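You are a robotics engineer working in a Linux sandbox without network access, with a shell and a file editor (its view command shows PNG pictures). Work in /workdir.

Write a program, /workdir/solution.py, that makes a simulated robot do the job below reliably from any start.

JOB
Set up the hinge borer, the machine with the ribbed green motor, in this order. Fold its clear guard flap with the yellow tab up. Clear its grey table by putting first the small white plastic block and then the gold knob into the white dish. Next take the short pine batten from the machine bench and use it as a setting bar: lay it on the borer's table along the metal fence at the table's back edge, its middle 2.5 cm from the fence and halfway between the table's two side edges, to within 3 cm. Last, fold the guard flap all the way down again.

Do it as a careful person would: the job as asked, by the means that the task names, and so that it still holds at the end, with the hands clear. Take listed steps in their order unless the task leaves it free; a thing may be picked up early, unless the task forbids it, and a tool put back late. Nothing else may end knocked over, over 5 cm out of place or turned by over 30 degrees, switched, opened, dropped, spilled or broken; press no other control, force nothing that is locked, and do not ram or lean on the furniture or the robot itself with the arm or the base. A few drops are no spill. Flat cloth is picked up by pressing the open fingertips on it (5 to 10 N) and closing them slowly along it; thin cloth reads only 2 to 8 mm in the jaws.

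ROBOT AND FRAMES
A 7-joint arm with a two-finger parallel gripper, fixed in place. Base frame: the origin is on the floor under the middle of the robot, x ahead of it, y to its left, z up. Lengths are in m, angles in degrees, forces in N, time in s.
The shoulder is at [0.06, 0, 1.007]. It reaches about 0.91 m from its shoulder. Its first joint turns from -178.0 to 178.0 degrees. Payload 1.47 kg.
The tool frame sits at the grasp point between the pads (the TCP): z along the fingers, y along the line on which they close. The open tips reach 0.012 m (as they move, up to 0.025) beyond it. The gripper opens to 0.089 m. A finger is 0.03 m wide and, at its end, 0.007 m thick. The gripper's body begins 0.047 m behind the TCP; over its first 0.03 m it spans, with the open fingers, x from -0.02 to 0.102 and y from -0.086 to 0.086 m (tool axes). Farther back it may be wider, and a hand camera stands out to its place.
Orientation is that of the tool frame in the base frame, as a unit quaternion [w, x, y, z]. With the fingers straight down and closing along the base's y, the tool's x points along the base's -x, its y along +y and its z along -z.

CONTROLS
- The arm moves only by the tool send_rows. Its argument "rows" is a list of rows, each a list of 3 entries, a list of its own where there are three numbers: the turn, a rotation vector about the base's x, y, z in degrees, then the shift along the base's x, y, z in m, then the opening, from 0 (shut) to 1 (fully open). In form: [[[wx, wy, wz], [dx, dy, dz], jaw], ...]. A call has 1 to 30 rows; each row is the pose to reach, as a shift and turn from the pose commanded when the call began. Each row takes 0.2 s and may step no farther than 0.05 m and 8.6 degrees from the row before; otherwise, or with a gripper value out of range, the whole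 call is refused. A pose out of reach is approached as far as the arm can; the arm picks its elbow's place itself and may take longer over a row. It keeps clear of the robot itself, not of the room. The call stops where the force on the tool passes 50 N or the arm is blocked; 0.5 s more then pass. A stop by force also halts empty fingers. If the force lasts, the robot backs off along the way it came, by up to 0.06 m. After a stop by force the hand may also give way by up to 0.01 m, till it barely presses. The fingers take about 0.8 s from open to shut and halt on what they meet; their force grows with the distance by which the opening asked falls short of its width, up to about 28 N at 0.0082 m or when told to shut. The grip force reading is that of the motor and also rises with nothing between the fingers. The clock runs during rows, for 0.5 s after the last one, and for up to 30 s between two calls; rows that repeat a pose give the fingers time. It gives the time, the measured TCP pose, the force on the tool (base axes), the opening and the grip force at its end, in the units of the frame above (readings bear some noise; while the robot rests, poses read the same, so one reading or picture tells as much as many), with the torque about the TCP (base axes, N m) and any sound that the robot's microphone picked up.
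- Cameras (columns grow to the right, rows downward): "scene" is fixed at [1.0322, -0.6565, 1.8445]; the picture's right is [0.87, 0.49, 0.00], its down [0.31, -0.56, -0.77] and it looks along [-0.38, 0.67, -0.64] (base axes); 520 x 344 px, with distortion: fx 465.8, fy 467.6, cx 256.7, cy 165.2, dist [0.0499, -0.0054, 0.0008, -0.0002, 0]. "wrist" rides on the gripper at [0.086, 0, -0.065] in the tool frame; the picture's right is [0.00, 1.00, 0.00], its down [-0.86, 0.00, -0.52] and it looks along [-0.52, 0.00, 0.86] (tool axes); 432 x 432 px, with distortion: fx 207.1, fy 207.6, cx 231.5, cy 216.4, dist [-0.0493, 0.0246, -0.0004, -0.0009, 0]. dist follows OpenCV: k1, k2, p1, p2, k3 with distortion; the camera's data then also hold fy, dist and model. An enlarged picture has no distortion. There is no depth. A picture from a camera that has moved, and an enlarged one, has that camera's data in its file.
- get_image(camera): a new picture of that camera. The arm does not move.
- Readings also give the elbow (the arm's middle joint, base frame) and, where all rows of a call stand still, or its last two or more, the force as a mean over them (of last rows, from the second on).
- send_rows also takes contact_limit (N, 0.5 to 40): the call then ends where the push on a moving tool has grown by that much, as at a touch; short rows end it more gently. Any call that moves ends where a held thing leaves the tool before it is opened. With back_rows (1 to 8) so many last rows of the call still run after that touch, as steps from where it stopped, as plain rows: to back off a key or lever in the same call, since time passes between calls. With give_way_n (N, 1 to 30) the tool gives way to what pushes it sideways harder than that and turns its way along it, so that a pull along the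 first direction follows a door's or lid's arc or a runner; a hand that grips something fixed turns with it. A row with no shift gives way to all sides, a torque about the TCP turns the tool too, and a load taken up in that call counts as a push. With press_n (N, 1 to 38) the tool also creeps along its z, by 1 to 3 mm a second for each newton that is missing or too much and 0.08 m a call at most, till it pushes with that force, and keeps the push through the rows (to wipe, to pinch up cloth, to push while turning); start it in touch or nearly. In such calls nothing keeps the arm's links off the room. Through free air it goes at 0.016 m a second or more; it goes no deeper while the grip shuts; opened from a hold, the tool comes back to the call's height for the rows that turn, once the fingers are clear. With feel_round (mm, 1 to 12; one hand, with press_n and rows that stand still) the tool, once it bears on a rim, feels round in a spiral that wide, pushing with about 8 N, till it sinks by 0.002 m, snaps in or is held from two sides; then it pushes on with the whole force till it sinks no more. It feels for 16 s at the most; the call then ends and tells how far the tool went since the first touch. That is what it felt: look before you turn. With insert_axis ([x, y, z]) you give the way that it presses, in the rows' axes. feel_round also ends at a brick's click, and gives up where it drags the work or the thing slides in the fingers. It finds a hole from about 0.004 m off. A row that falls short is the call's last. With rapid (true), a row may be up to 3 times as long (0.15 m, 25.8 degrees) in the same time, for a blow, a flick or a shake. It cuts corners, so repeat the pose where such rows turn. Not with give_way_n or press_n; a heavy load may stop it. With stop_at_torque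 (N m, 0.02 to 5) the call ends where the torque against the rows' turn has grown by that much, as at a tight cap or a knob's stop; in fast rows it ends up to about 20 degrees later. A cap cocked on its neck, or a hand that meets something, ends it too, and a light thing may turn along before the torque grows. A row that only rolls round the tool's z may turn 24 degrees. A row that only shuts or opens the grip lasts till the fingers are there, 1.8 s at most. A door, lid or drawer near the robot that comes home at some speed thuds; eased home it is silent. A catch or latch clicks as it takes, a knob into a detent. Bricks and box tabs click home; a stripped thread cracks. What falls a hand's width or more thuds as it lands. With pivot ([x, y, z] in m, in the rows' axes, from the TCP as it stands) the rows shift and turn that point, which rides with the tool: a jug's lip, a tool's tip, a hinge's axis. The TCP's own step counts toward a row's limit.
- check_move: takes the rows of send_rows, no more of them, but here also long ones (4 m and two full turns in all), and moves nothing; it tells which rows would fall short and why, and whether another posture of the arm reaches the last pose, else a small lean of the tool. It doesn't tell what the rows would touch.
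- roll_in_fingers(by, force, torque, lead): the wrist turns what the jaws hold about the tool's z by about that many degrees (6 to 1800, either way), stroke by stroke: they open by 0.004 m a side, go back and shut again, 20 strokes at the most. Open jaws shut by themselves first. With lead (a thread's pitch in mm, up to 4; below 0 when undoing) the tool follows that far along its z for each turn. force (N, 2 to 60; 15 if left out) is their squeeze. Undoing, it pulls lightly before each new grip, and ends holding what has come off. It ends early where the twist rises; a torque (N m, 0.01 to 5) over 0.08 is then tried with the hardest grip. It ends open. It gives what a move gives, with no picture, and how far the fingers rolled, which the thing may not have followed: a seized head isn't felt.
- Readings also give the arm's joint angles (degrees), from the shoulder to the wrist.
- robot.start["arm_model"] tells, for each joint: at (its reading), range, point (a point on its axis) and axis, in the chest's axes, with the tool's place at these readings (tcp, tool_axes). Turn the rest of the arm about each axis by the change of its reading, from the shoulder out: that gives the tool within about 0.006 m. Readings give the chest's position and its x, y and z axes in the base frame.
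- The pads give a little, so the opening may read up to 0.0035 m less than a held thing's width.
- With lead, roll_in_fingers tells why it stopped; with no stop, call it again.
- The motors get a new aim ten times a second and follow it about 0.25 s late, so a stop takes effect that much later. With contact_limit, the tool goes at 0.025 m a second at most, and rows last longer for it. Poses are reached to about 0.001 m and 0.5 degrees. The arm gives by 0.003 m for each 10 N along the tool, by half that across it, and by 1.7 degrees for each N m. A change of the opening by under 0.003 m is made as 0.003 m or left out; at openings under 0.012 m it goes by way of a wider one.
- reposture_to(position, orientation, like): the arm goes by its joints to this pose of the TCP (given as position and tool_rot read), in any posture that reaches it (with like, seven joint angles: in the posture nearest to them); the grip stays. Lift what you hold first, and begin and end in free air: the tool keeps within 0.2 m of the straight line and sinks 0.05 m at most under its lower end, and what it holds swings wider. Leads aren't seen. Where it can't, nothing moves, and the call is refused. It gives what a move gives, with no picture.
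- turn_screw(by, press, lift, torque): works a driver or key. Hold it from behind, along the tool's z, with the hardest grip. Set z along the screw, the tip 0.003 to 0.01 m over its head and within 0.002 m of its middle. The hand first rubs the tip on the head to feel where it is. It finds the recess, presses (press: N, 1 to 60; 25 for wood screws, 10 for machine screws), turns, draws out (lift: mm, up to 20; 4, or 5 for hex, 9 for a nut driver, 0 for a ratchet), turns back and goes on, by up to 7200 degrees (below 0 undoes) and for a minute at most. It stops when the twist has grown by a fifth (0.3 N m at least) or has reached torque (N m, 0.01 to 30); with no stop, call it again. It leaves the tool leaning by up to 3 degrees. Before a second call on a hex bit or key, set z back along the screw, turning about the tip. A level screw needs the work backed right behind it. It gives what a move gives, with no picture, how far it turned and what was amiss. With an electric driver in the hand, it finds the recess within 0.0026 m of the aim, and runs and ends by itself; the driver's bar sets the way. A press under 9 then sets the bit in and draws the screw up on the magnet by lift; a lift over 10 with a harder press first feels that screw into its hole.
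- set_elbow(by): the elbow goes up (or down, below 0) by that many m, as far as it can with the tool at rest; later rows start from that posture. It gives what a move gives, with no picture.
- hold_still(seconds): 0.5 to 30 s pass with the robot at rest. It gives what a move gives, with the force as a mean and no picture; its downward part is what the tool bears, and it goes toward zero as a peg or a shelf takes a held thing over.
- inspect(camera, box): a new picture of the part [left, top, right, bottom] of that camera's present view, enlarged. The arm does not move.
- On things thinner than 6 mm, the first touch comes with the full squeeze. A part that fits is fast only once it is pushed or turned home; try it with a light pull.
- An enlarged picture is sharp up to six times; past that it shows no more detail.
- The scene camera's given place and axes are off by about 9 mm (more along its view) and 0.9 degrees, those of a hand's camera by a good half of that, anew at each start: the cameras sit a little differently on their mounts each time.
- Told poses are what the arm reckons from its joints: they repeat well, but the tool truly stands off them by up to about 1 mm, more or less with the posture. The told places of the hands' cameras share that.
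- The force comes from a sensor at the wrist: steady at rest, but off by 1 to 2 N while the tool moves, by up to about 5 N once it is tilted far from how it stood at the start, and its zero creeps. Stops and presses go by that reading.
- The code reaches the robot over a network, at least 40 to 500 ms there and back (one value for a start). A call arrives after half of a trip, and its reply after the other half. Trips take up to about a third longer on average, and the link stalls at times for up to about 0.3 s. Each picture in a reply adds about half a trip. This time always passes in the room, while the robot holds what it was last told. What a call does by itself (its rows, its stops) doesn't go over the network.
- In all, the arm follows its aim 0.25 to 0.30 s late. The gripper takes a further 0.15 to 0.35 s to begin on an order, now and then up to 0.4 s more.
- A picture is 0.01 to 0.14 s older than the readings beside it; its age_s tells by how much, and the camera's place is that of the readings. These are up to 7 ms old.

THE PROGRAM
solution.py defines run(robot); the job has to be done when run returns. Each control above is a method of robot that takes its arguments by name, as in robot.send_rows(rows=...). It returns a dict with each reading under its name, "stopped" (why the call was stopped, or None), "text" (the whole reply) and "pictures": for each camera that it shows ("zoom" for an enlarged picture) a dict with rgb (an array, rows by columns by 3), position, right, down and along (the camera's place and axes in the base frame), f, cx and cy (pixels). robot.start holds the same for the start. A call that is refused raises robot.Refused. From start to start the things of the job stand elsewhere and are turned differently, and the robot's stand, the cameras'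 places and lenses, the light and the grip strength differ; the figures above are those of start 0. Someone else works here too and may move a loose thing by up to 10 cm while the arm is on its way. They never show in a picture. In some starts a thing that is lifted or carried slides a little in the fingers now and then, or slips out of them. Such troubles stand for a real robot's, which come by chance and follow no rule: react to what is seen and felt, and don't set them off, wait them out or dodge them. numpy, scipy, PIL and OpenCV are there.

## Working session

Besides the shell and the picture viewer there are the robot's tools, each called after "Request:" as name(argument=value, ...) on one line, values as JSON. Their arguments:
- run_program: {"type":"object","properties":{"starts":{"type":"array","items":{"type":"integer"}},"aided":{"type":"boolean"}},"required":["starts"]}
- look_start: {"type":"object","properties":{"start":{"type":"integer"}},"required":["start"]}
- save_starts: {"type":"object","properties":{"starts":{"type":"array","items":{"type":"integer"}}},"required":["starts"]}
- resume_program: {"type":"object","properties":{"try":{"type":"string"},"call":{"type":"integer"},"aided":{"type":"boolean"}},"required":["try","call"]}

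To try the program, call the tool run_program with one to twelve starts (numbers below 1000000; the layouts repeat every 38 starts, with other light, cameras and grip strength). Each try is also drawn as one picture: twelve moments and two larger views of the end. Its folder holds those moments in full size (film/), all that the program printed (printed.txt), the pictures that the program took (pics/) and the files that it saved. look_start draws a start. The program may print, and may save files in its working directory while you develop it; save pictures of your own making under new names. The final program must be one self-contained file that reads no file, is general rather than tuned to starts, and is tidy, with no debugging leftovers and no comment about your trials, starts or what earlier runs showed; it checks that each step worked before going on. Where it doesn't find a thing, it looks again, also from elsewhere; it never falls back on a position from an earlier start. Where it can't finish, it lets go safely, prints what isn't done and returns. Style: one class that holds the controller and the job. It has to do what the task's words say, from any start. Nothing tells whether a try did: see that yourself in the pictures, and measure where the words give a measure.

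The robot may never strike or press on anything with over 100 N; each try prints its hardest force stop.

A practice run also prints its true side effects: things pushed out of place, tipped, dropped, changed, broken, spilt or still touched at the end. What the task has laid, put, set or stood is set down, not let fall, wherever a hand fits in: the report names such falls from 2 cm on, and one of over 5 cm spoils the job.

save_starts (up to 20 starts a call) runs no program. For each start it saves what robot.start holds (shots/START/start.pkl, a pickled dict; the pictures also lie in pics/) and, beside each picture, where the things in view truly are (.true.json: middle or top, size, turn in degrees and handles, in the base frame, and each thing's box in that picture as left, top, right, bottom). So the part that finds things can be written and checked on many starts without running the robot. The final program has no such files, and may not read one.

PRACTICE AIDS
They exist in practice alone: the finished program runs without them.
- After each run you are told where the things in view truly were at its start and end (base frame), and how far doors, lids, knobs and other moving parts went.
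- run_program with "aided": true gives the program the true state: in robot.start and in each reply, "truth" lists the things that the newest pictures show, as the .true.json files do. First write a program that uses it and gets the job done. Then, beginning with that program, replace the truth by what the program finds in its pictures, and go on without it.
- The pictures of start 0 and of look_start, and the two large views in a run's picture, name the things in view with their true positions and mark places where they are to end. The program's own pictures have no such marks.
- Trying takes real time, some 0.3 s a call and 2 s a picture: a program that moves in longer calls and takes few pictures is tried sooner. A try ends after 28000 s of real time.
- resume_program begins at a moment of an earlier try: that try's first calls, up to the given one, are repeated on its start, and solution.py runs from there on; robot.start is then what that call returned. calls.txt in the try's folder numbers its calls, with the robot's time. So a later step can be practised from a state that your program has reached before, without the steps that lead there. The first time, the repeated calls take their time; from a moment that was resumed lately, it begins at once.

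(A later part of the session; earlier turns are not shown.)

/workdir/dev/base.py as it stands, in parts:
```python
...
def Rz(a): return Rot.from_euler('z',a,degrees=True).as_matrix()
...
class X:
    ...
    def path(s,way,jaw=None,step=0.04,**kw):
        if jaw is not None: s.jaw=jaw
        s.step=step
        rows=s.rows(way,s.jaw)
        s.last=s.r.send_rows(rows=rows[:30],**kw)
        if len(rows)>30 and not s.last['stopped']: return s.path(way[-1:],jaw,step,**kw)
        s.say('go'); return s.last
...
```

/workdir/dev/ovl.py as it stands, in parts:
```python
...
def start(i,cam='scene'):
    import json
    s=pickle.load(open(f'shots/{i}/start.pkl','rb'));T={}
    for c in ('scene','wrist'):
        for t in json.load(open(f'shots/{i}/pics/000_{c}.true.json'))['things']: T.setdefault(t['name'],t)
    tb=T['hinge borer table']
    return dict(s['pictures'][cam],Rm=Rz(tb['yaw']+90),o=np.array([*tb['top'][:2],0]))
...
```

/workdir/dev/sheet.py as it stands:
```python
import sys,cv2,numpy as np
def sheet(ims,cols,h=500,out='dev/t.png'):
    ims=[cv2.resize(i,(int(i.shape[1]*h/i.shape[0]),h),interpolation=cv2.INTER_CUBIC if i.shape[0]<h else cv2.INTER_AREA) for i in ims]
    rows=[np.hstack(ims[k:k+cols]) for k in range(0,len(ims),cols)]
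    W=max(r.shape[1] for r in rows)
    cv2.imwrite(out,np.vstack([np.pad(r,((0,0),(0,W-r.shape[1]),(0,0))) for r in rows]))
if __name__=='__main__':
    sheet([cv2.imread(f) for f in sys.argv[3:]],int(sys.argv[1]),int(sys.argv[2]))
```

Request:
run_program(starts=[38,39,40,41,44,45,49,50,53,54,55,56], aided=true)

```text
start 38: the program ran to its end; ended at 35 s after 23 calls; force stops 0; side effects: none; picture: runs/012_start38/film.png
truly, at the start (base frame, m): hinge borer guard middle [0.514, 0.443, 1.071], turned to -0.0 degrees (shut 0.0, open 100.0); corner block middle [0.639, 0.358, 0.95], turned -164.0 degrees; trinket dish middle [0.746, -0.052, 0.892], turned -140.0 degrees; door knob middle [0.334, 0.52, 0.952], turned 131.0 degrees; pine batten middle [0.826, 0.164, 0.894], turned -135.0 degrees; hinge borer table top [0.507, 0.437, 0.94], turned -45.0 degrees
truly, at the end (base frame, m): hinge borer guard middle [0.514, 0.443, 1.071], turned to -0.0 degrees (shut 0.0, open 100.0); corner block middle [0.639, 0.358, 0.95], turned -164.0 degrees; trinket dish middle [0.746, -0.052, 0.892], turned -140.0 degrees; door knob middle [0.334, 0.52, 0.952], turned 131.0 degrees; pine batten middle [0.826, 0.164, 0.894], turned -135.0 degrees; hinge borer table top [0.507, 0.437, 0.94], turned -45.0 degrees; hinge borer spindle middle [0.562, 0.491, 1.058], turned to 0.0 degrees (shut 0.0, open 360.0); hinge borer switch middle [0.743, 0.383, 1.004], turned to -0.0 degrees (shut 0.0, open 50.0); hinge borer head middle [0.619, 0.549, 1.193], slid to -0.0 (shut 0.0, open 0.075); spare bits drawer middle [0.427, 0.416, 0.75], slid to 0.0 (shut 0.0, open 0.338)
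truly, parts that move: hinge borer guard turns from 0 (shut) to 100 (open) degrees: -0 at the start, -0 to -0 on the way, -0 at the end; hinge borer switch turns from 0 (shut) to 50 (open) degrees: -0 at the start, -0 to -0 on the way, -0 at the end; edge tape drawer slides from 0 (shut) to 338 (open) mm: 0 at the start, 0 to 0 on the way, 0 at the end; hinge borer spindle turns from 0 (shut) to 360 (open) degrees: 0 at the start, 0 to 0 on the way, 0 at the end; hinge borer head slides from 0 (shut) to 75 (open) mm: -0 at the start, -0 to -0 on the way, -0 at the end; spare bits drawer slides from 0 (shut) to 338 (open) mm: 0 at the start, 0 to 0 on the way, 0 at the end

start 39: the program ran to its end; ended at 41 s after 26 calls; force stops 0; side effects: none; picture: runs/012_start39/film.png
truly, at the start (base frame, m): hinge borer guard middle [0.514, 0.302, 1.071], turned to -0.0 degrees (shut 0.0, open 100.0); corner block middle [0.484, 0.313, 0.95], turned -119.0 degrees; trinket dish middle [0.692, -0.132, 0.892], turned -5.0 degrees; door knob middle [0.469, 0.391, 0.952], turned -7.0 degrees; pine batten middle [0.815, 0.105, 0.894], turned -135.0 degrees; hinge borer table top [0.507, 0.295, 0.94], turned -45.0 degrees; hinge borer spindle middle [0.562, 0.35, 1.058], turned to 0.0 degrees (shut 0.0, open 360.0); hinge borer head middle [0.619, 0.407, 1.193], slid to -0.0 (shut 0.0, open 0.075); stay unit middle [0.16, 0.477, 0.927], turned 135.0 degrees
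truly, at the end (base frame, m): hinge borer guard middle [0.514, 0.302, 1.071], turned to -0.0 degrees (shut 0.0, open 100.0); corner block middle [0.484, 0.313, 0.95], turned -119.0 degrees; trinket dish middle [0.692, -0.132, 0.892], turned -5.0 degrees; door knob middle [0.469, 0.391, 0.952], turned -7.0 degrees; pine batten middle [0.815, 0.105, 0.894], turned -135.0 degrees; hinge borer table top [0.507, 0.295, 0.94], turned -45.0 degrees; hinge borer spindle middle [0.562, 0.35, 1.058], turned to 0.0 degrees (shut 0.0, open 360.0); hinge borer head middle [0.619, 0.407, 1.193], slid to -0.0 (shut 0.0, open 0.075); stay unit middle [0.16, 0.477, 0.927], turned 135.0 degrees; hinge borer switch middle [0.743, 0.241, 1.004], turned to -0.0 degrees (shut 0.0, open 50.0)
truly, parts that move: hinge borer guard turns from 0 (shut) to 100 (open) degrees: -0 at the start, -0 to -0 on the way, -0 at the end; hinge borer spindle turns from 0 (shut) to 360 (open) degrees: 0 at the start, 0 to 0 on the way, 0 at the end; hinge borer head slides from 0 (shut) to 75 (open) mm: -0 at the start, -0 to -0 on the way, -0 at the end; hinge borer switch turns from 0 (shut) to 50 (open) degrees: -0 at the start, -0 to -0 on the way, -0 at the end; hinge borer feed lever turns from 0 (shut) to 50 (open) degrees: -0 at the start, -0 to -0 on the way, -0 at the end; pillar drill guard turns from 0 (shut) to 95 (open) degrees: 90 at the start, 90 to 90 on the way, 90 at the end; pillar drill spindle turns from 0 (shut) to 360 (open) degrees: 0 at the start, 0 to 0 on the way, 0 at the end; pillar drill quill slides from 0 (shut) to 70 (open) mm: -0 at the start, -0 to -0 on the way, -0 at the end

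start 40: the program ran to its end; ended at 31 s after 23 calls; force stops 0; side effects: none; picture: runs/012_start40/film.png
truly, at the start (base frame, m): hinge borer guard middle [0.577, 0.05, 1.071], turned to -0.0 degrees (shut 0.0, open 100.0); corner block middle [0.574, -0.142, 0.95], turned -86.0 degrees; trinket dish middle [0.395, -0.419, 0.892], turned 149.0 degrees; door knob middle [0.51, 0.105, 0.952], turned 50.0 degrees; pine batten middle [0.516, -0.298, 0.894], turned -180.0 degrees; hinge borer table top [0.567, 0.05, 0.94], turned -90.0 degrees; hinge borer spindle middle [0.645, 0.05, 1.058], turned to 0.0 degrees (shut 0.0, open 360.0); hinge borer feed lever middle [0.689, -0.113, 1.509], turned to -0.0 degrees (shut 0.0, open 50.0); hinge borer head middle [0.726, 0.05, 1.193], slid to -0.0 (shut 0.0, open 0.075)
truly, at the end (base frame, m): hinge borer guard middle [0.577, 0.05, 1.071], turned to -0.0 degrees (shut 0.0, open 100.0); corner block middle [0.574, -0.142, 0.95], turned -86.0 degrees; trinket dish middle [0.395, -0.419, 0.892], turned 149.0 degrees; door knob middle [0.51, 0.105, 0.952], turned 50.0 degrees; pine batten middle [0.516, -0.298, 0.894], turned -180.0 degrees; hinge borer table top [0.567, 0.05, 0.94], turned -90.0 degrees; hinge borer spindle middle [0.645, 0.05, 1.058], turned to 0.0 degrees (shut 0.0, open 360.0); hinge borer switch middle [0.696, -0.155, 1.004], turned to -0.0 degrees (shut 0.0, open 50.0); hinge borer head middle [0.726, 0.05, 1.193], slid to -0.0 (shut 0.0, open 0.075); spare bits drawer middle [0.496, 0.093, 0.75], slid to 0.0 (shut 0.0, open 0.338)
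truly, parts that move: hinge borer guard turns from 0 (shut) to 100 (open) degrees: -0 at the start, -0 to -0 on the way, -0 at the end; hinge borer spindle turns from 0 (shut) to 360 (open) degrees: 0 at the start, 0 to 0 on the way, 0 at the end; hinge borer feed lever turns from 0 (shut) to 50 (open) degrees: -0 at the start, -0 to -0 on the way, -0 at the end; hinge borer head slides from 0 (shut) to 75 (open) mm: -0 at the start, -0 to -0 on the way, -0 at the end; pillar drill guard turns from 0 (shut) to 95 (open) degrees: 90 at the start, 90 to 90 on the way, 90 at the end; hinge borer switch turns from 0 (shut) to 50 (open) degrees: -0 at the start, -0 to -0 on the way, -0 at the end; pillar drill quill slides from 0 (shut) to 70 (open) mm: -0 at the start, -0 to -0 on the way, -0 at the end; pillar drill spindle turns from 0 (shut) to 360 (open) degrees: 0 at the start, 0 to 0 on the way, 0 at the end

start 41: the program ran to its end; ended at 29 s after 24 calls; force stops 0; side effects: none; picture: runs/012_start41/film.png
truly, at the start (base frame, m): hinge borer guard middle [0.577, 0.0, 1.071], turned to -0.0 degrees (shut 0.0, open 100.0); corner block middle [0.501, -0.199, 0.95], turned 56.0 degrees; trinket dish middle [0.442, -0.46, 0.892], turned 103.0 degrees; door knob middle [0.519, 0.078, 0.952], turned 51.0 degrees; pine batten middle [0.527, -0.352, 0.894], turned -180.0 degrees; hinge borer table top [0.567, 0.0, 0.94], turned -90.0 degrees
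truly, at the end (base frame, m): hinge borer guard middle [0.577, 0.0, 1.071], turned to -0.0 degrees (shut 0.0, open 100.0); corner block middle [0.501, -0.199, 0.95], turned 56.0 degrees; trinket dish middle [0.442, -0.46, 0.892], turned 103.0 degrees; door knob middle [0.519, 0.078, 0.952], turned 51.0 degrees; pine batten middle [0.527, -0.352, 0.894], turned -180.0 degrees; hinge borer table top [0.567, 0.0, 0.94], turned -90.0 degrees; hinge borer spindle middle [0.645, 0.0, 1.058], turned to 0.0 degrees (shut 0.0, open 360.0); hinge borer switch middle [0.697, -0.205, 1.004], turned to -0.0 degrees (shut 0.0, open 50.0); hinge borer head middle [0.726, 0.0, 1.193], slid to -0.0 (shut 0.0, open 0.075)
truly, parts that move: hinge borer guard turns from 0 (shut) to 100 (open) degrees: -0 at the start, -0 to -0 on the way, -0 at the end; pillar drill guard turns from 0 (shut) to 95 (open) degrees: 90 at the start, 90 to 90 on the way, 90 at the end; pillar drill switch turns from 0 (shut) to 50 (open) degrees: -0 at the start, -0 to -0 on the way, -0 at the end; hinge borer switch turns from 0 (shut) to 50 (open) degrees: -0 at the start, -0 to -0 on the way, -0 at the end; pillar drill quill slides from 0 (shut) to 70 (open) mm: -0 at the start, -0 to -0 on the way, -0 at the end; pillar drill spindle turns from 0 (shut) to 360 (open) degrees: 0 at the start, 0 to 0 on the way, 0 at the end; hinge borer spindle turns from 0 (shut) to 360 (open) degrees: 0 at the start, 0 to 0 on the way, 0 at the end; hinge borer feed lever turns from 0 (shut) to 50 (open) degrees: -0 at the start, -0 to -0 on the way, -0 at the end

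start 44: the program ran to its end; ended at 39 s after 23 calls; force stops 0; side effects: none; picture: runs/012_start44/film.png
truly, at the start (base frame, m): hinge borer guard middle [0.584, -0.372, 1.071], turned to -0.0 degrees (shut 0.0, open 100.0); corner block middle [0.438, -0.398, 0.95], turned -118.0 degrees; trinket dish middle [0.199, -0.578, 0.892], turned 60.0 degrees; door knob middle [0.671, -0.329, 0.952], turned -122.0 degrees; pine batten middle [0.41, -0.778, 0.894], turned 135.0 degrees; hinge borer table top [0.578, -0.366, 0.94], turned -135.0 degrees
truly, at the end (base frame, m): hinge borer guard middle [0.584, -0.372, 1.071], turned to -0.0 degrees (shut 0.0, open 100.0); corner block middle [0.438, -0.398, 0.95], turned -118.0 degrees; trinket dish middle [0.199, -0.578, 0.892], turned 60.0 degrees; door knob middle [0.671, -0.329, 0.952], turned -122.0 degrees; pine batten middle [0.41, -0.778, 0.894], turned 135.0 degrees; hinge borer table top [0.578, -0.366, 0.94], turned -135.0 degrees; hinge borer spindle middle [0.633, -0.421, 1.058], turned to 0.0 degrees (shut 0.0, open 360.0); hinge borer switch middle [0.524, -0.602, 1.004], turned to -0.0 degrees (shut 0.0, open 50.0); hinge borer head middle [0.69, -0.478, 1.193], slid to -0.0 (shut 0.0, open 0.075); spare bits drawer middle [0.558, -0.285, 0.75], slid to 0.0 (shut 0.0, open 0.338)
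truly, parts that move: hinge borer guard turns from 0 (shut) to 100 (open) degrees: -0 at the start, -0 to -0 on the way, -0 at the end; hinge borer spindle turns from 0 (shut) to 360 (open) degrees: 0 at the start, 0 to 0 on the way, 0 at the end; hinge borer switch turns from 0 (shut) to 50 (open) degrees: -0 at the start, -0 to -0 on the way, -0 at the end; hinge borer head slides from 0 (shut) to 75 (open) mm: -0 at the start, -0 to -0 on the way, -0 at the end; edge tape drawer slides from 0 (shut) to 338 (open) mm: 0 at the start, 0 to 0 on the way, 0 at the end; pillar drill spindle turns from 0 (shut) to 360 (open) degrees: 0 at the start, 0 to 0 on the way, 0 at the end; spare bits drawer slides from 0 (shut) to 338 (open) mm: 0 at the start, 0 to 0 on the way, 0 at the end

start 45: the program ran to its end; ended at 38 s after 20 calls; force stops 0; side effects: none; picture: runs/012_start45/film.png
truly, at the start (base frame, m): hinge borer guard middle [0.514, -0.514, 1.071], turned to -0.0 degrees (shut 0.0, open 100.0); corner block middle [0.344, -0.603, 0.95], turned 64.0 degrees; trinket dish middle [0.021, -0.744, 0.892], turned -175.0 degrees; door knob middle [0.629, -0.482, 0.952], turned 99.0 degrees; pine batten middle [0.248, -0.763, 0.894], turned 135.0 degrees; hinge borer table top [0.507, -0.507, 0.94], turned -135.0 degrees; stay unit middle [0.659, -0.19, 0.927], turned 45.0 degrees
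truly, at the end (base frame, m): hinge borer guard middle [0.514, -0.514, 1.071], turned to -0.0 degrees (shut 0.0, open 100.0); corner block middle [0.344, -0.603, 0.95], turned 64.0 degrees; trinket dish middle [0.021, -0.744, 0.892], turned -175.0 degrees; door knob middle [0.629, -0.482, 0.952], turned 99.0 degrees; pine batten middle [0.248, -0.763, 0.894], turned 135.0 degrees; hinge borer table top [0.507, -0.507, 0.94], turned -135.0 degrees; hinge borer spindle middle [0.562, -0.562, 1.058], turned to 0.0 degrees (shut 0.0, open 360.0); hinge borer switch middle [0.453, -0.744, 1.004], turned to -0.0 degrees (shut 0.0, open 50.0); hinge borer head middle [0.619, -0.619, 1.193], slid to -0.0 (shut 0.0, open 0.075)
truly, parts that move: hinge borer guard turns from 0 (shut) to 100 (open) degrees: -0 at the start, -0 to -0 on the way, -0 at the end; pillar drill spindle turns from 0 (shut) to 360 (open) degrees: 0 at the start, 0 to 0 on the way, 0 at the end; edge tape drawer slides from 0 (shut) to 338 (open) mm: 0 at the start, 0 to 0 on the way, 0 at the end; hinge borer spindle turns from 0 (shut) to 360 (open) degrees: 0 at the start, 0 to 0 on the way, 0 at the end; hinge borer switch turns from 0 (shut) to 50 (open) degrees: -0 at the start, -0 to -0 on the way, -0 at the end; hinge borer head slides from 0 (shut) to 75 (open) mm: -0 at the start, -0 to -0 on the way, -0 at the end

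start 49: the program ran to its end; ended at 33 s after 23 calls; force stops 0; side effects: none; picture: runs/012_start49/film.png
truly, at the start (base frame, m): hinge borer guard middle [0.478, -0.478, 1.071], turned to -0.0 degrees (shut 0.0, open 100.0); corner block middle [0.457, -0.417, 0.95], turned -90.0 degrees; trinket dish middle [0.07, -0.694, 0.892], turned -135.0 degrees; door knob middle [0.586, -0.289, 0.952], turned -68.0 degrees; pine batten middle [0.24, -0.702, 0.894], turned 135.0 degrees; hinge borer table top [0.472, -0.472, 0.94], turned -135.0 degrees
truly, at the end (base frame, m): hinge borer guard middle [0.478, -0.478, 1.071], turned to -0.0 degrees (shut 0.0, open 100.0); corner block middle [0.457, -0.417, 0.95], turned -90.0 degrees; trinket dish middle [0.07, -0.694, 0.892], turned -135.0 degrees; door knob middle [0.586, -0.289, 0.952], turned -68.0 degrees; pine batten middle [0.24, -0.702, 0.894], turned 135.0 degrees; hinge borer table top [0.472, -0.472, 0.94], turned -135.0 degrees; hinge borer spindle middle [0.527, -0.527, 1.058], turned to 0.0 degrees (shut 0.0, open 360.0); hinge borer head middle [0.584, -0.584, 1.193], slid to -0.0 (shut 0.0, open 0.075); spare bits drawer middle [0.452, -0.392, 0.75], slid to 0.0 (shut 0.0, open 0.338); stay unit middle [0.651, -0.127, 0.927], turned 45.0 degrees; hinge borer switch middle [0.418, -0.708, 1.004], turned to -0.0 degrees (shut 0.0, open 50.0)
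truly, parts that move: hinge borer guard turns from 0 (shut) to 100 (open) degrees: -0 at the start, -0 to -0 on the way, -0 at the end; pillar drill guard turns from 0 (shut) to 95 (open) degrees: 90 at the start, 90 to 90 on the way, 90 at the end; pillar drill switch turns from 0 (shut) to 50 (open) degrees: -0 at the start, -0 to -0 on the way, -0 at the end; pillar drill spindle turns from 0 (shut) to 360 (open) degrees: 0 at the start, 0 to 0 on the way, 0 at the end; pillar drill quill slides from 0 (shut) to 70 (open) mm: -0 at the start, -0 to -0 on the way, -0 at the end; hinge borer switch turns from 0 (shut) to 50 (open) degrees: -0 at the start, -0 to -0 on the way, -0 at the end; edge tape drawer slides from 0 (shut) to 338 (open) mm: 0 at the start, 0 to 0 on the way, 0 at the end; hinge borer spindle turns from 0 (shut) to 360 (open) degrees: 0 at the start, 0 to 0 on the way, 0 at the end

start 50: the program ran to its end; ended at 34 s after 20 calls; force stops 0; side effects: none; picture: runs/012_start50/film.png
truly, at the start (base frame, m): hinge borer guard middle [0.16, 0.655, 1.071], turned to -0.0 degrees (shut 0.0, open 100.0); corner block middle [0.272, 0.518, 0.95], turned -129.0 degrees; trinket dish middle [0.434, 0.11, 0.892], turned -25.0 degrees; door knob middle [0.188, 0.624, 0.952], turned 61.0 degrees; pine batten middle [0.496, 0.431, 0.894], turned -135.0 degrees; hinge borer table top [0.154, 0.649, 0.94], turned -45.0 degrees
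truly, at the end (base frame, m): hinge borer guard middle [0.16, 0.655, 1.071], turned to -0.0 degrees (shut 0.0, open 100.0); corner block middle [0.272, 0.518, 0.95], turned -129.0 degrees; trinket dish middle [0.434, 0.11, 0.892], turned -25.0 degrees; door knob middle [0.188, 0.624, 0.952], turned 61.0 degrees; pine batten middle [0.496, 0.431, 0.894], turned -135.0 degrees; hinge borer table top [0.154, 0.649, 0.94], turned -45.0 degrees; hinge borer switch middle [0.39, 0.595, 1.004], turned to -0.0 degrees (shut 0.0, open 50.0); hinge borer spindle middle [0.209, 0.704, 1.058], turned to 0.0 degrees (shut 0.0, open 360.0); hinge borer head middle [0.266, 0.761, 1.193], slid to -0.0 (shut 0.0, open 0.075); spare bits drawer middle [0.073, 0.628, 0.75], slid to 0.0 (shut 0.0, open 0.338)
truly, parts that move: hinge borer guard turns from 0 (shut) to 100 (open) degrees: -0 at the start, -0 to -0 on the way, -0 at the end; hinge borer spindle turns from 0 (shut) to 360 (open) degrees: 0 at the start, 0 to 0 on the way, 0 at the end; hinge borer switch turns from 0 (shut) to 50 (open) degrees: -0 at the start, -0 to -0 on the way, -0 at the end; hinge borer head slides from 0 (shut) to 75 (open) mm: -0 at the start, -0 to -0 on the way, -0 at the end; hinge borer feed lever turns from 0 (shut) to 50 (open) degrees: -0 at the start, -0 to -0 on the way, -0 at the end; pillar drill guard turns from 0 (shut) to 95 (open) degrees: 90 at the start, 90 to 90 on the way, 90 at the end; pillar drill spindle turns from 0 (shut) to 360 (open) degrees: 0 at the start, 0 to 0 on the way, 0 at the end; pillar drill quill slides from 0 (shut) to 70 (open) mm: -0 at the start, -0 to -0 on the way, -0 at the end

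start 53: the program ran to its end; ended at 34 s after 25 calls; force stops 0; side effects: none; picture: runs/012_start53/film.png
truly, at the start (base frame, m): hinge borer guard middle [0.577, 0.0, 1.071], turned to -0.0 degrees (shut 0.0, open 100.0); corner block middle [0.607, -0.169, 0.95], turned 154.0 degrees; trinket dish middle [0.383, -0.551, 0.892], turned -76.0 degrees; door knob middle [0.554, 0.158, 0.952], turned 133.0 degrees; pine batten middle [0.646, -0.409, 0.894], turned 180.0 degrees; hinge borer table top [0.568, 0.0, 0.94], turned -90.0 degrees
truly, at the end (base frame, m): hinge borer guard middle [0.577, 0.0, 1.071], turned to -0.0 degrees (shut 0.0, open 100.0); corner block middle [0.607, -0.169, 0.95], turned 154.0 degrees; trinket dish middle [0.383, -0.551, 0.892], turned -76.0 degrees; door knob middle [0.554, 0.158, 0.952], turned 133.0 degrees; pine batten middle [0.646, -0.409, 0.894], turned 180.0 degrees; hinge borer table top [0.568, 0.0, 0.94], turned -90.0 degrees; hinge borer spindle middle [0.645, 0.0, 1.058], turned to 0.0 degrees (shut 0.0, open 360.0); hinge borer switch middle [0.696, -0.205, 1.004], turned to -0.0 degrees (shut 0.0, open 50.0); hinge borer head middle [0.726, 0.0, 1.193], slid to -0.0 (shut 0.0, open 0.075); spare bits drawer middle [0.496, 0.042, 0.75], slid to 0.0 (shut 0.0, open 0.338)
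truly, parts that move: hinge borer guard turns from 0 (shut) to 100 (open) degrees: -0 at the start, -0 to -0 on the way, -0 at the end; hinge borer switch turns from 0 (shut) to 50 (open) degrees: -0 at the start, -0 to -0 on the way, -0 at the end; hinge borer spindle turns from 0 (shut) to 360 (open) degrees: 0 at the start, 0 to 0 on the way, 0 at the end; pillar drill spindle turns from 0 (shut) to 360 (open) degrees: 0 at the start, 0 to 0 on the way, 0 at the end; hinge borer head slides from 0 (shut) to 75 (open) mm: -0 at the start, -0 to -0 on the way, -0 at the end; edge tape drawer slides from 0 (shut) to 338 (open) mm: 0 at the start, 0 to 0 on the way, 0 at the end; spare bits drawer slides from 0 (shut) to 338 (open) mm: 0 at the start, 0 to 0 on the way, 0 at the end

start 54: the program ran to its end; ended at 37 s after 26 calls; force stops 0; side effects: none; picture: runs/012_start54/film.png
truly, at the start (base frame, m): hinge borer guard middle [0.627, -0.05, 1.071], turned to -0.0 degrees (shut 0.0, open 100.0); corner block middle [0.582, -0.185, 0.95], turned 63.0 degrees; trinket dish middle [0.435, -0.6, 0.892], turned -146.0 degrees; door knob middle [0.579, 0.155, 0.952], turned -142.0 degrees; pine batten middle [0.487, -0.396, 0.894], turned 180.0 degrees; hinge borer table top [0.618, -0.05, 0.94], turned -90.0 degrees; hinge borer head middle [0.776, -0.05, 1.193], slid to -0.0 (shut 0.0, open 0.075)
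truly, at the end (base frame, m): hinge borer guard middle [0.627, -0.05, 1.071], turned to -0.0 degrees (shut 0.0, open 100.0); corner block middle [0.582, -0.185, 0.95], turned 63.0 degrees; trinket dish middle [0.435, -0.6, 0.892], turned -146.0 degrees; door knob middle [0.579, 0.155, 0.952], turned -142.0 degrees; pine batten middle [0.487, -0.396, 0.894], turned 180.0 degrees; hinge borer table top [0.618, -0.05, 0.94], turned -90.0 degrees; hinge borer switch middle [0.746, -0.255, 1.004], turned to -0.0 degrees (shut 0.0, open 50.0); hinge borer head middle [0.776, -0.05, 1.193], slid to -0.0 (shut 0.0, open 0.075); spare bits drawer middle [0.546, -0.008, 0.75], slid to 0.0 (shut 0.0, open 0.338)
truly, parts that move: hinge borer guard turns from 0 (shut) to 100 (open) degrees: -0 at the start, -0 to -0 on the way, -0 at the end; hinge borer head slides from 0 (shut) to 75 (open) mm: -0 at the start, -0 to -0 on the way, -0 at the end; hinge borer feed lever turns from 0 (shut) to 50 (open) degrees: -0 at the start, -0 to -0 on the way, -0 at the end; hinge borer switch turns from 0 (shut) to 50 (open) degrees: -0 at the start, -0 to -0 on the way, -0 at the end; pillar drill guard turns from 0 (shut) to 95 (open) degrees: 90 at the start, 90 to 90 on the way, 90 at the end; pillar drill quill slides from 0 (shut) to 70 (open) mm: -0 at the start, -0 to -0 on the way, -0 at the end; pillar drill switch turns from 0 (shut) to 50 (open) degrees: -0 at the start, -0 to -0 on the way, -0 at the end; edge tape drawer slides from 0 (shut) to 338 (open) mm: 0 at the start, 0 to 0 on the way, 0 at the end

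start 55: the program ran to its end; ended at 39 s after 30 calls; force stops 0; side effects: none; picture: runs/012_start55/film.png
truly, at the start (base frame, m): hinge borer guard middle [0.408, -0.478, 1.071], turned to -0.0 degrees (shut 0.0, open 100.0); corner block middle [0.251, -0.51, 0.95], turned 170.0 degrees; trinket dish middle [0.0, -0.618, 0.892], turned 141.0 degrees; door knob middle [0.483, -0.267, 0.952], turned 49.0 degrees; pine batten middle [0.123, -0.827, 0.894], turned 135.0 degrees; hinge borer table top [0.401, -0.472, 0.94], turned -135.0 degrees; stay unit middle [0.541, -0.117, 0.927], turned 45.0 degrees; hinge borer spindle middle [0.456, -0.527, 1.058], turned to 0.0 degrees (shut 0.0, open 360.0)
truly, at the end (base frame, m): hinge borer guard middle [0.408, -0.478, 1.071], turned to -0.0 degrees (shut 0.0, open 100.0); corner block middle [0.251, -0.51, 0.95], turned 170.0 degrees; trinket dish middle [0.0, -0.618, 0.892], turned 141.0 degrees; door knob middle [0.483, -0.267, 0.952], turned 49.0 degrees; pine batten middle [0.123, -0.827, 0.894], turned 135.0 degrees; hinge borer table top [0.401, -0.472, 0.94], turned -135.0 degrees; hinge borer spindle middle [0.456, -0.527, 1.058], turned to 0.0 degrees (shut 0.0, open 360.0); hinge borer switch middle [0.347, -0.708, 1.004], turned to -0.0 degrees (shut 0.0, open 50.0); hinge borer head middle [0.513, -0.584, 1.193], slid to -0.0 (shut 0.0, open 0.075)
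truly, parts that move: hinge borer guard turns from 0 (shut) to 100 (open) degrees: -0 at the start, -0 to -0 on the way, -0 at the end; hinge borer spindle turns from 0 (shut) to 360 (open) degrees: 0 at the start, 0 to 0 on the way, 0 at the end; hinge borer head slides from 0 (shut) to 75 (open) mm: -0 at the start, -0 to -0 on the way, -0 at the end; spare bits drawer slides from 0 (shut) to 338 (open) mm: 0 at the start, 0 to 0 on the way, 0 at the end; pillar drill guard turns from 0 (shut) to 95 (open) degrees: 90 at the start, 90 to 90 on the way, 90 at the end; pillar drill spindle turns from 0 (shut) to 360 (open) degrees: 0 at the start, 0 to 0 on the way, 0 at the end; pillar drill quill slides from 0 (shut) to 70 (open) mm: -0 at the start, -0 to -0 on the way, -0 at the end; hinge borer switch turns from 0 (shut) to 50 (open) degrees: -0 at the start, -0 to -0 on the way, -0 at the end

start 56: the program ran to its end; ended at 34 s after 23 calls; force stops 0; side effects: none; picture: runs/012_start56/film.png
truly, at the start (base frame, m): hinge borer guard middle [0.443, -0.443, 1.071], turned to -0.0 degrees (shut 0.0, open 100.0); corner block middle [0.378, -0.419, 0.95], turned -102.0 degrees; trinket dish middle [0.042, -0.687, 0.892], turned 39.0 degrees; door knob middle [0.446, -0.275, 0.952], turned 31.0 degrees; pine batten middle [0.179, -0.628, 0.894], turned 135.0 degrees; hinge borer table top [0.437, -0.437, 0.94], turned -135.0 degrees; hinge borer spindle middle [0.491, -0.492, 1.058], turned to 0.0 degrees (shut 0.0, open 360.0); hinge borer head middle [0.548, -0.549, 1.193], slid to -0.0 (shut 0.0, open 0.075)
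truly, at the end (base frame, m): hinge borer guard middle [0.443, -0.443, 1.071], turned to -0.0 degrees (shut 0.0, open 100.0); corner block middle [0.378, -0.419, 0.95], turned -102.0 degrees; trinket dish middle [0.042, -0.687, 0.892], turned 39.0 degrees; door knob middle [0.446, -0.275, 0.952], turned 31.0 degrees; pine batten middle [0.179, -0.628, 0.894], turned 135.0 degrees; hinge borer table top [0.437, -0.437, 0.94], turned -135.0 degrees; hinge borer spindle middle [0.491, -0.492, 1.058], turned to 0.0 degrees (shut 0.0, open 360.0); hinge borer head middle [0.548, -0.549, 1.193], slid to -0.0 (shut 0.0, open 0.075); spare bits drawer middle [0.416, -0.356, 0.75], slid to 0.0 (shut 0.0, open 0.338); hinge borer switch middle [0.383, -0.673, 1.004], turned to -0.0 degrees (shut 0.0, open 50.0); stay unit middle [0.587, -0.092, 0.927], turned 45.0 degrees
truly, parts that move: hinge borer guard turns from 0 (shut) to 100 (open) degrees: -0 at the start, -0 to -0 on the way, -0 at the end; hinge borer spindle turns from 0 (shut) to 360 (open) degrees: 0 at the start, 0 to 0 on the way, 0 at the end; hinge borer head slides from 0 (shut) to 75 (open) mm: -0 at the start, -0 to -0 on the way, -0 at the end; pillar drill guard turns from 0 (shut) to 95 (open) degrees: 90 at the start, 90 to 90 on the way, 90 at the end; hinge borer switch turns from 0 (shut) to 50 (open) degrees: -0 at the start, -0 to -0 on the way, -0 at the end; pillar drill quill slides from 0 (shut) to 70 (open) mm: -0 at the start, -0 to -0 on the way, -0 at the end; pillar drill switch turns from 0 (shut) to 50 (open) degrees: -0 at the start, -0 to -0 on the way, -0 at the end; edge tape drawer slides from 0 (shut) to 338 (open) mm: 0 at the start, 0 to 0 on the way, 0 at the end
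```

```bash
cd /workdir; cat > dev/names.py <<'EOF'
from base import *
import json,glob,collections
D=collections.defaultdict(list)
def add(T,key):
    tb=T['hinge borer table'];o=np.array([*tb['top'][:2],0]);R=Rz(tb['yaw']+90)
    for n,t in T.items():
        if 'size' in t and 'centre' in t: D[n].append((key,*((np.array(t['centre'])-o)@R),(t['yaw']-tb['yaw']-90+180)%360-180,*t['size']))
for i in range(38):
    T={}
    for c in ('scene','wrist'):
        for t in json.load(open(f'shots/{i}/pics/000_{c}.true.json'))['things']: T.setdefault(t['name'],t)
    add(T,i)
for f in glob.glob('runs/01[12]*/log.pkl'):
    L=pickle.load(open(f,'rb'));add(L[min(5,len(L)-1)]['alltruth'],int(f.split('start')[1].split('/')[0])%38)
for n,v in D.items():
    v=np.array(v);print(n,len(v),v[:,1:].min(0),v[:,1:].max(0))
print(np.unique(np.array(D['stay unit']).round(3),axis=0))
EOF
cd dev; cd ..; PYTHONPATH=dev python3 dev/names.py; python3 - <<'EOF'
import sys;sys.path.insert(0,'dev')
import pickle,cv2,numpy as np
from sheet import sheet
ims=[]
for s in (38,41,45,50,55):
    L=pickle.load(open(f'runs/012_start{s}/log.pkl','rb'))
    ims+=[P['rgb'][:,:,::-1] for P in L[1:7]]
sheet(ims,6,330)
EOF
```

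```text
Traceback (most recent call last):
  File "/workdir/dev/names.py", line 1, in <module>
    from base import *
  File "/workdir/dev/base.py", line 1, in <module>
    import numpy as np, pickle, cv2
ModuleNotFoundError: No module named 'cv2'
```

View /workdir/dev/t.png

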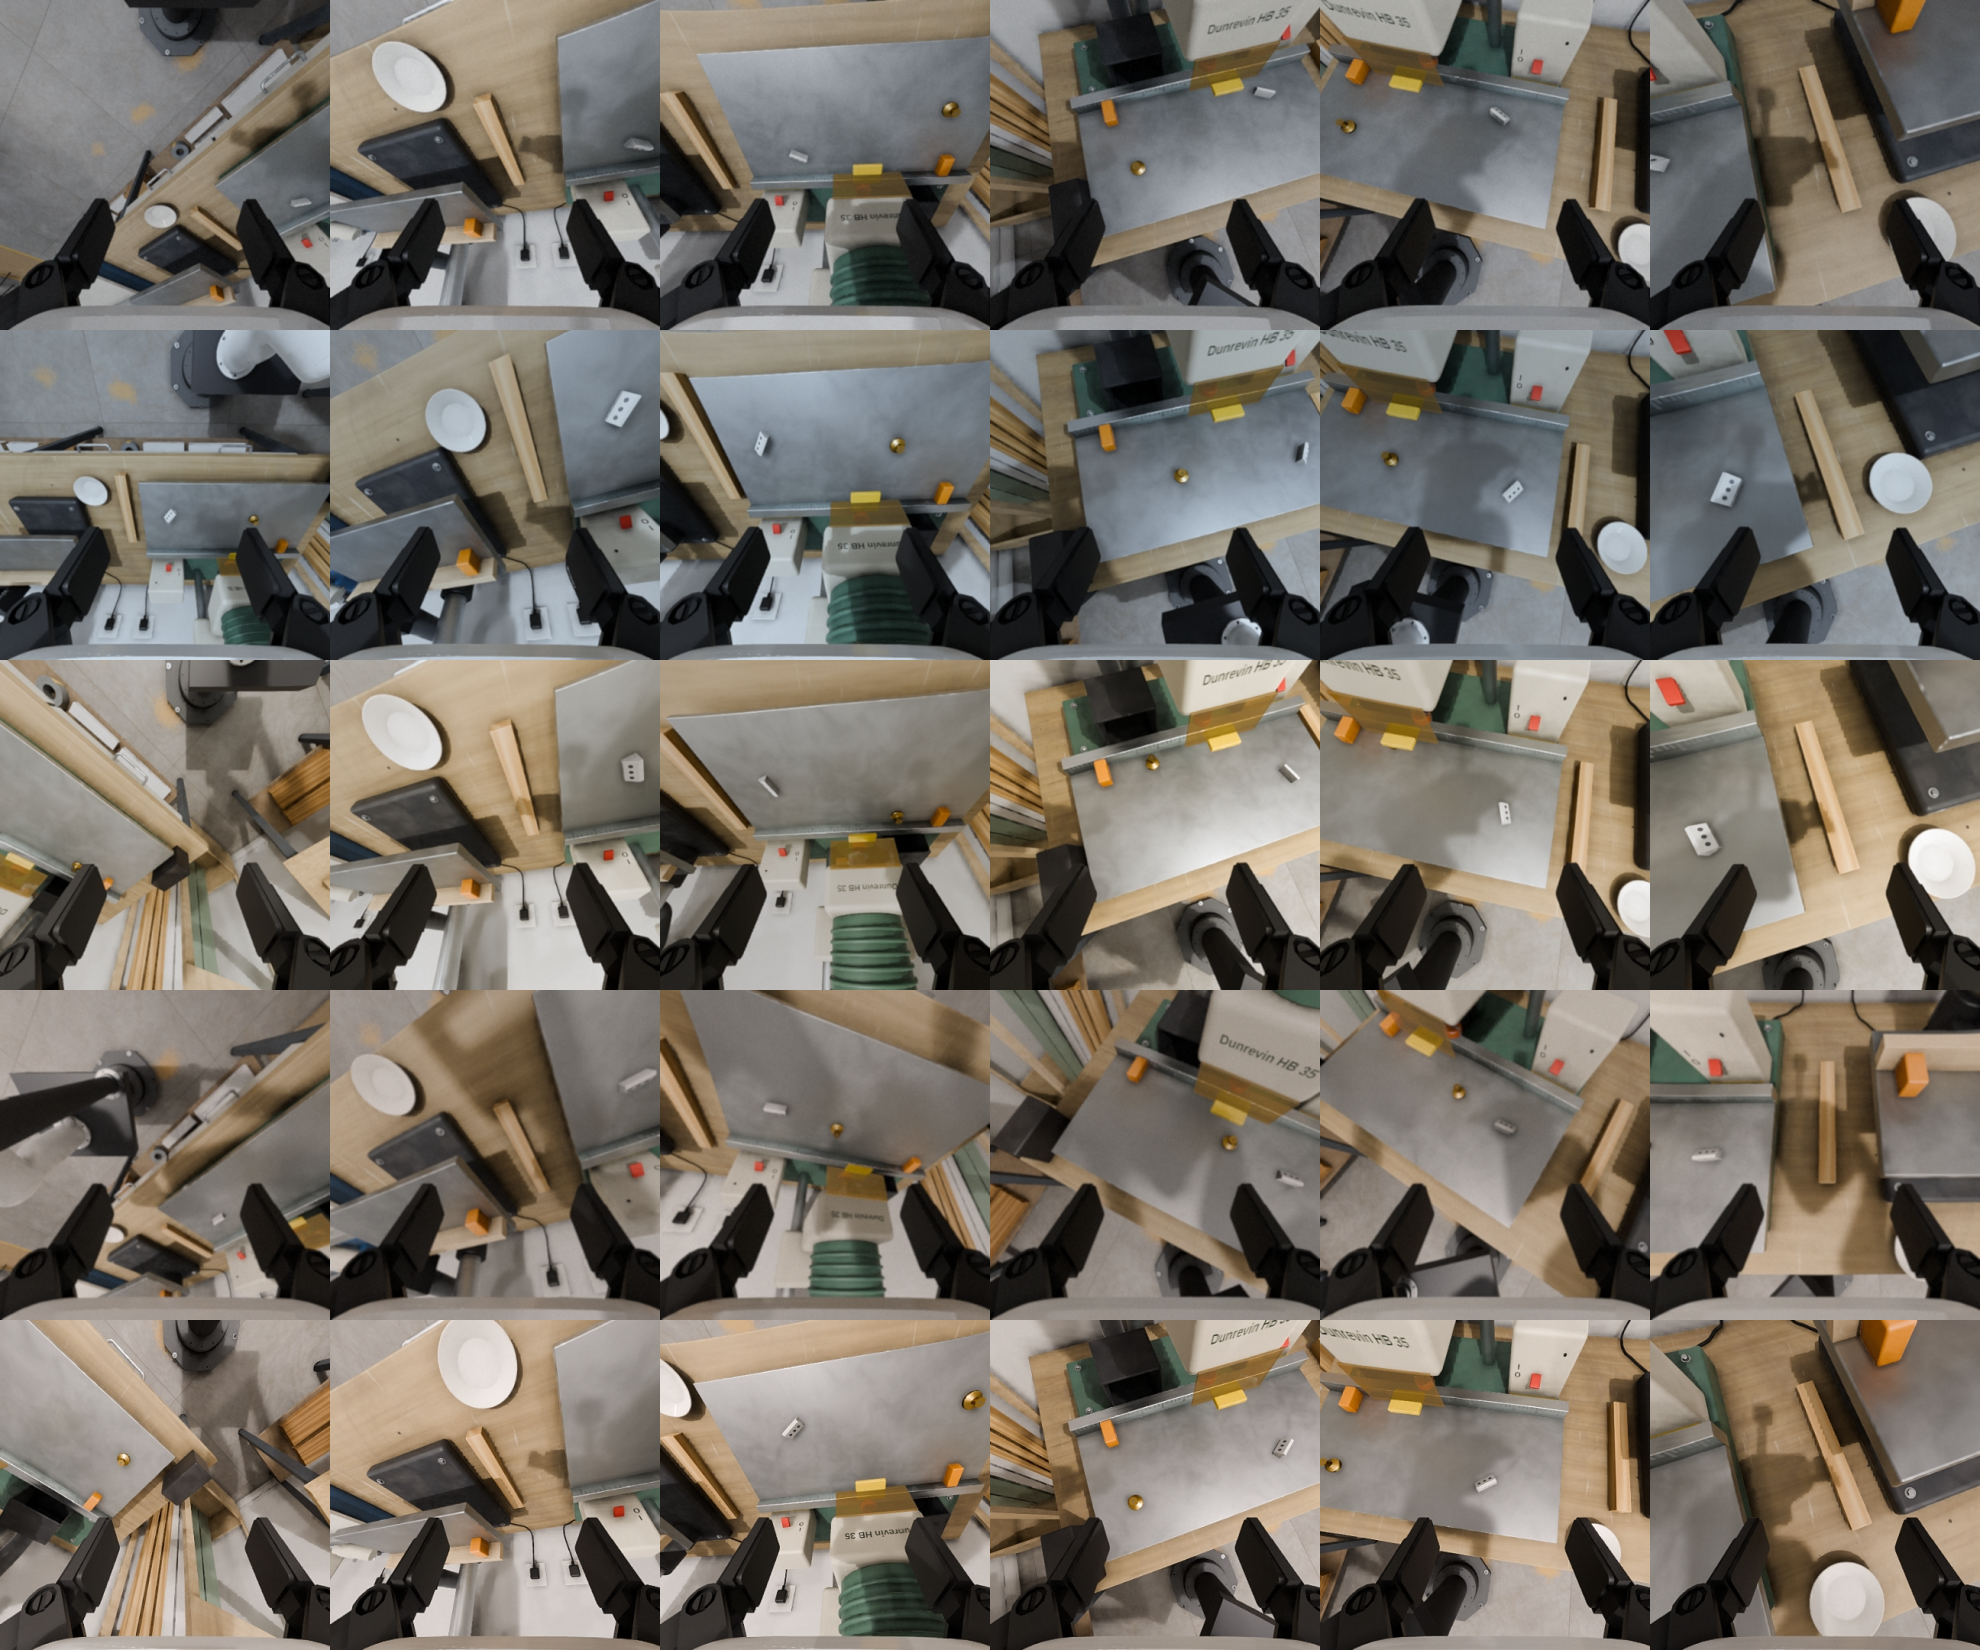

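```bash
cd /workdir; python3 dev/names.py; python3 - <<'EOF'
import sys;sys.path.insert(0,'dev')
import pickle,cv2,numpy as np
from sheet import sheet
ims=[pickle.load(open(f'shots/{s}/start.pkl','rb'))['pictures']['scene']['rgb'][:,:,::-1] for s in range(0,38,2)]
sheet(ims+ims[:1],4,310)
EOF
```

```text
corner block 58 [  -0.1117   -0.209     0.95   -174.        0.02      0.042     0.02  ] [  0.0799   0.029    0.95   172.       0.02     0.042    0.02  ]
trinket dish 58 [  -0.185   -0.623    0.892 -178.       0.11     0.11     0.024] [ -0.1025  -0.3387   0.892  175.       0.11     0.11     0.024 ]
door knob 57 [  -0.1082   -0.0417    0.952  -178.        0.026     0.026     0.025 ] [  0.0863   0.2114   0.952  173.       0.026    0.026    0.025 ]
pine batten 58 [  -0.131   -0.448    0.894 -180.       0.29     0.034    0.028] [   0.1725   -0.3019    0.894  -180.        0.29      0.034     0.028 ]
stay unit 23 [-0.164   0.3203  0.927  90.      0.06    0.12    0.095 ] [-0.1025  0.379   0.927  90.      0.06    0.12    0.095 ]
[[ 0.    -0.118  0.32   0.927 90.     0.06   0.12   0.095]
 [ 1.    -0.117  0.374  0.927 90.     0.06   0.12   0.095]
 [ 2.    -0.161  0.35   0.927 90.     0.06   0.12   0.095]
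 [ 3.    -0.161  0.35   0.927 90.     0.06   0.12   0.095]
 [ 4.    -0.103  0.35   0.927 90.     0.06   0.12   0.095]
 [ 5.    -0.141  0.35   0.927 90.     0.06   0.12   0.095]
 [ 6.    -0.117  0.337  0.927 90.     0.06   0.12   0.095]
 [ 7.    -0.117  0.332  0.927 90.     0.06   0.12   0.095]
 [ 8.    -0.153  0.35   0.927 90.     0.06   0.12   0.095]
 [ 9.    -0.151  0.35   0.927 90.     0.06   0.12   0.095]
 [10.    -0.159  0.35   0.927 90.     0.06   0.12   0.095]
 [11.    -0.117  0.371  0.927 90.     0.06   0.12   0.095]
 [12.    -0.153  0.35   0.927 90.     0.06   0.12   0.095]
 [13.    -0.161  0.349  0.927 90.     0.06   0.12   0.095]
 [15.    -0.164  0.35   0.927 90.     0.06   0.12   0.095]
 [16.    -0.118  0.33   0.927 90.     0.06   0.12   0.095]
 [17.    -0.152  0.35   0.927 90.     0.06   0.12   0.095]
 [18.    -0.138  0.35   0.927 90.     0.06   0.12   0.095]
 [22.    -0.156  0.35   0.927 90.     0.06   0.12   0.095]
 [27.    -0.142  0.35   0.927 90.     0.06   0.12   0.095]
 [29.    -0.147  0.35   0.927 90.     0.06   0.12   0.095]
 [32.    -0.158  0.35   0.927 90.     0.06   0.12   0.095]
 [37.    -0.117  0.379  0.927 90.     0.06   0.12   0.095]]
```

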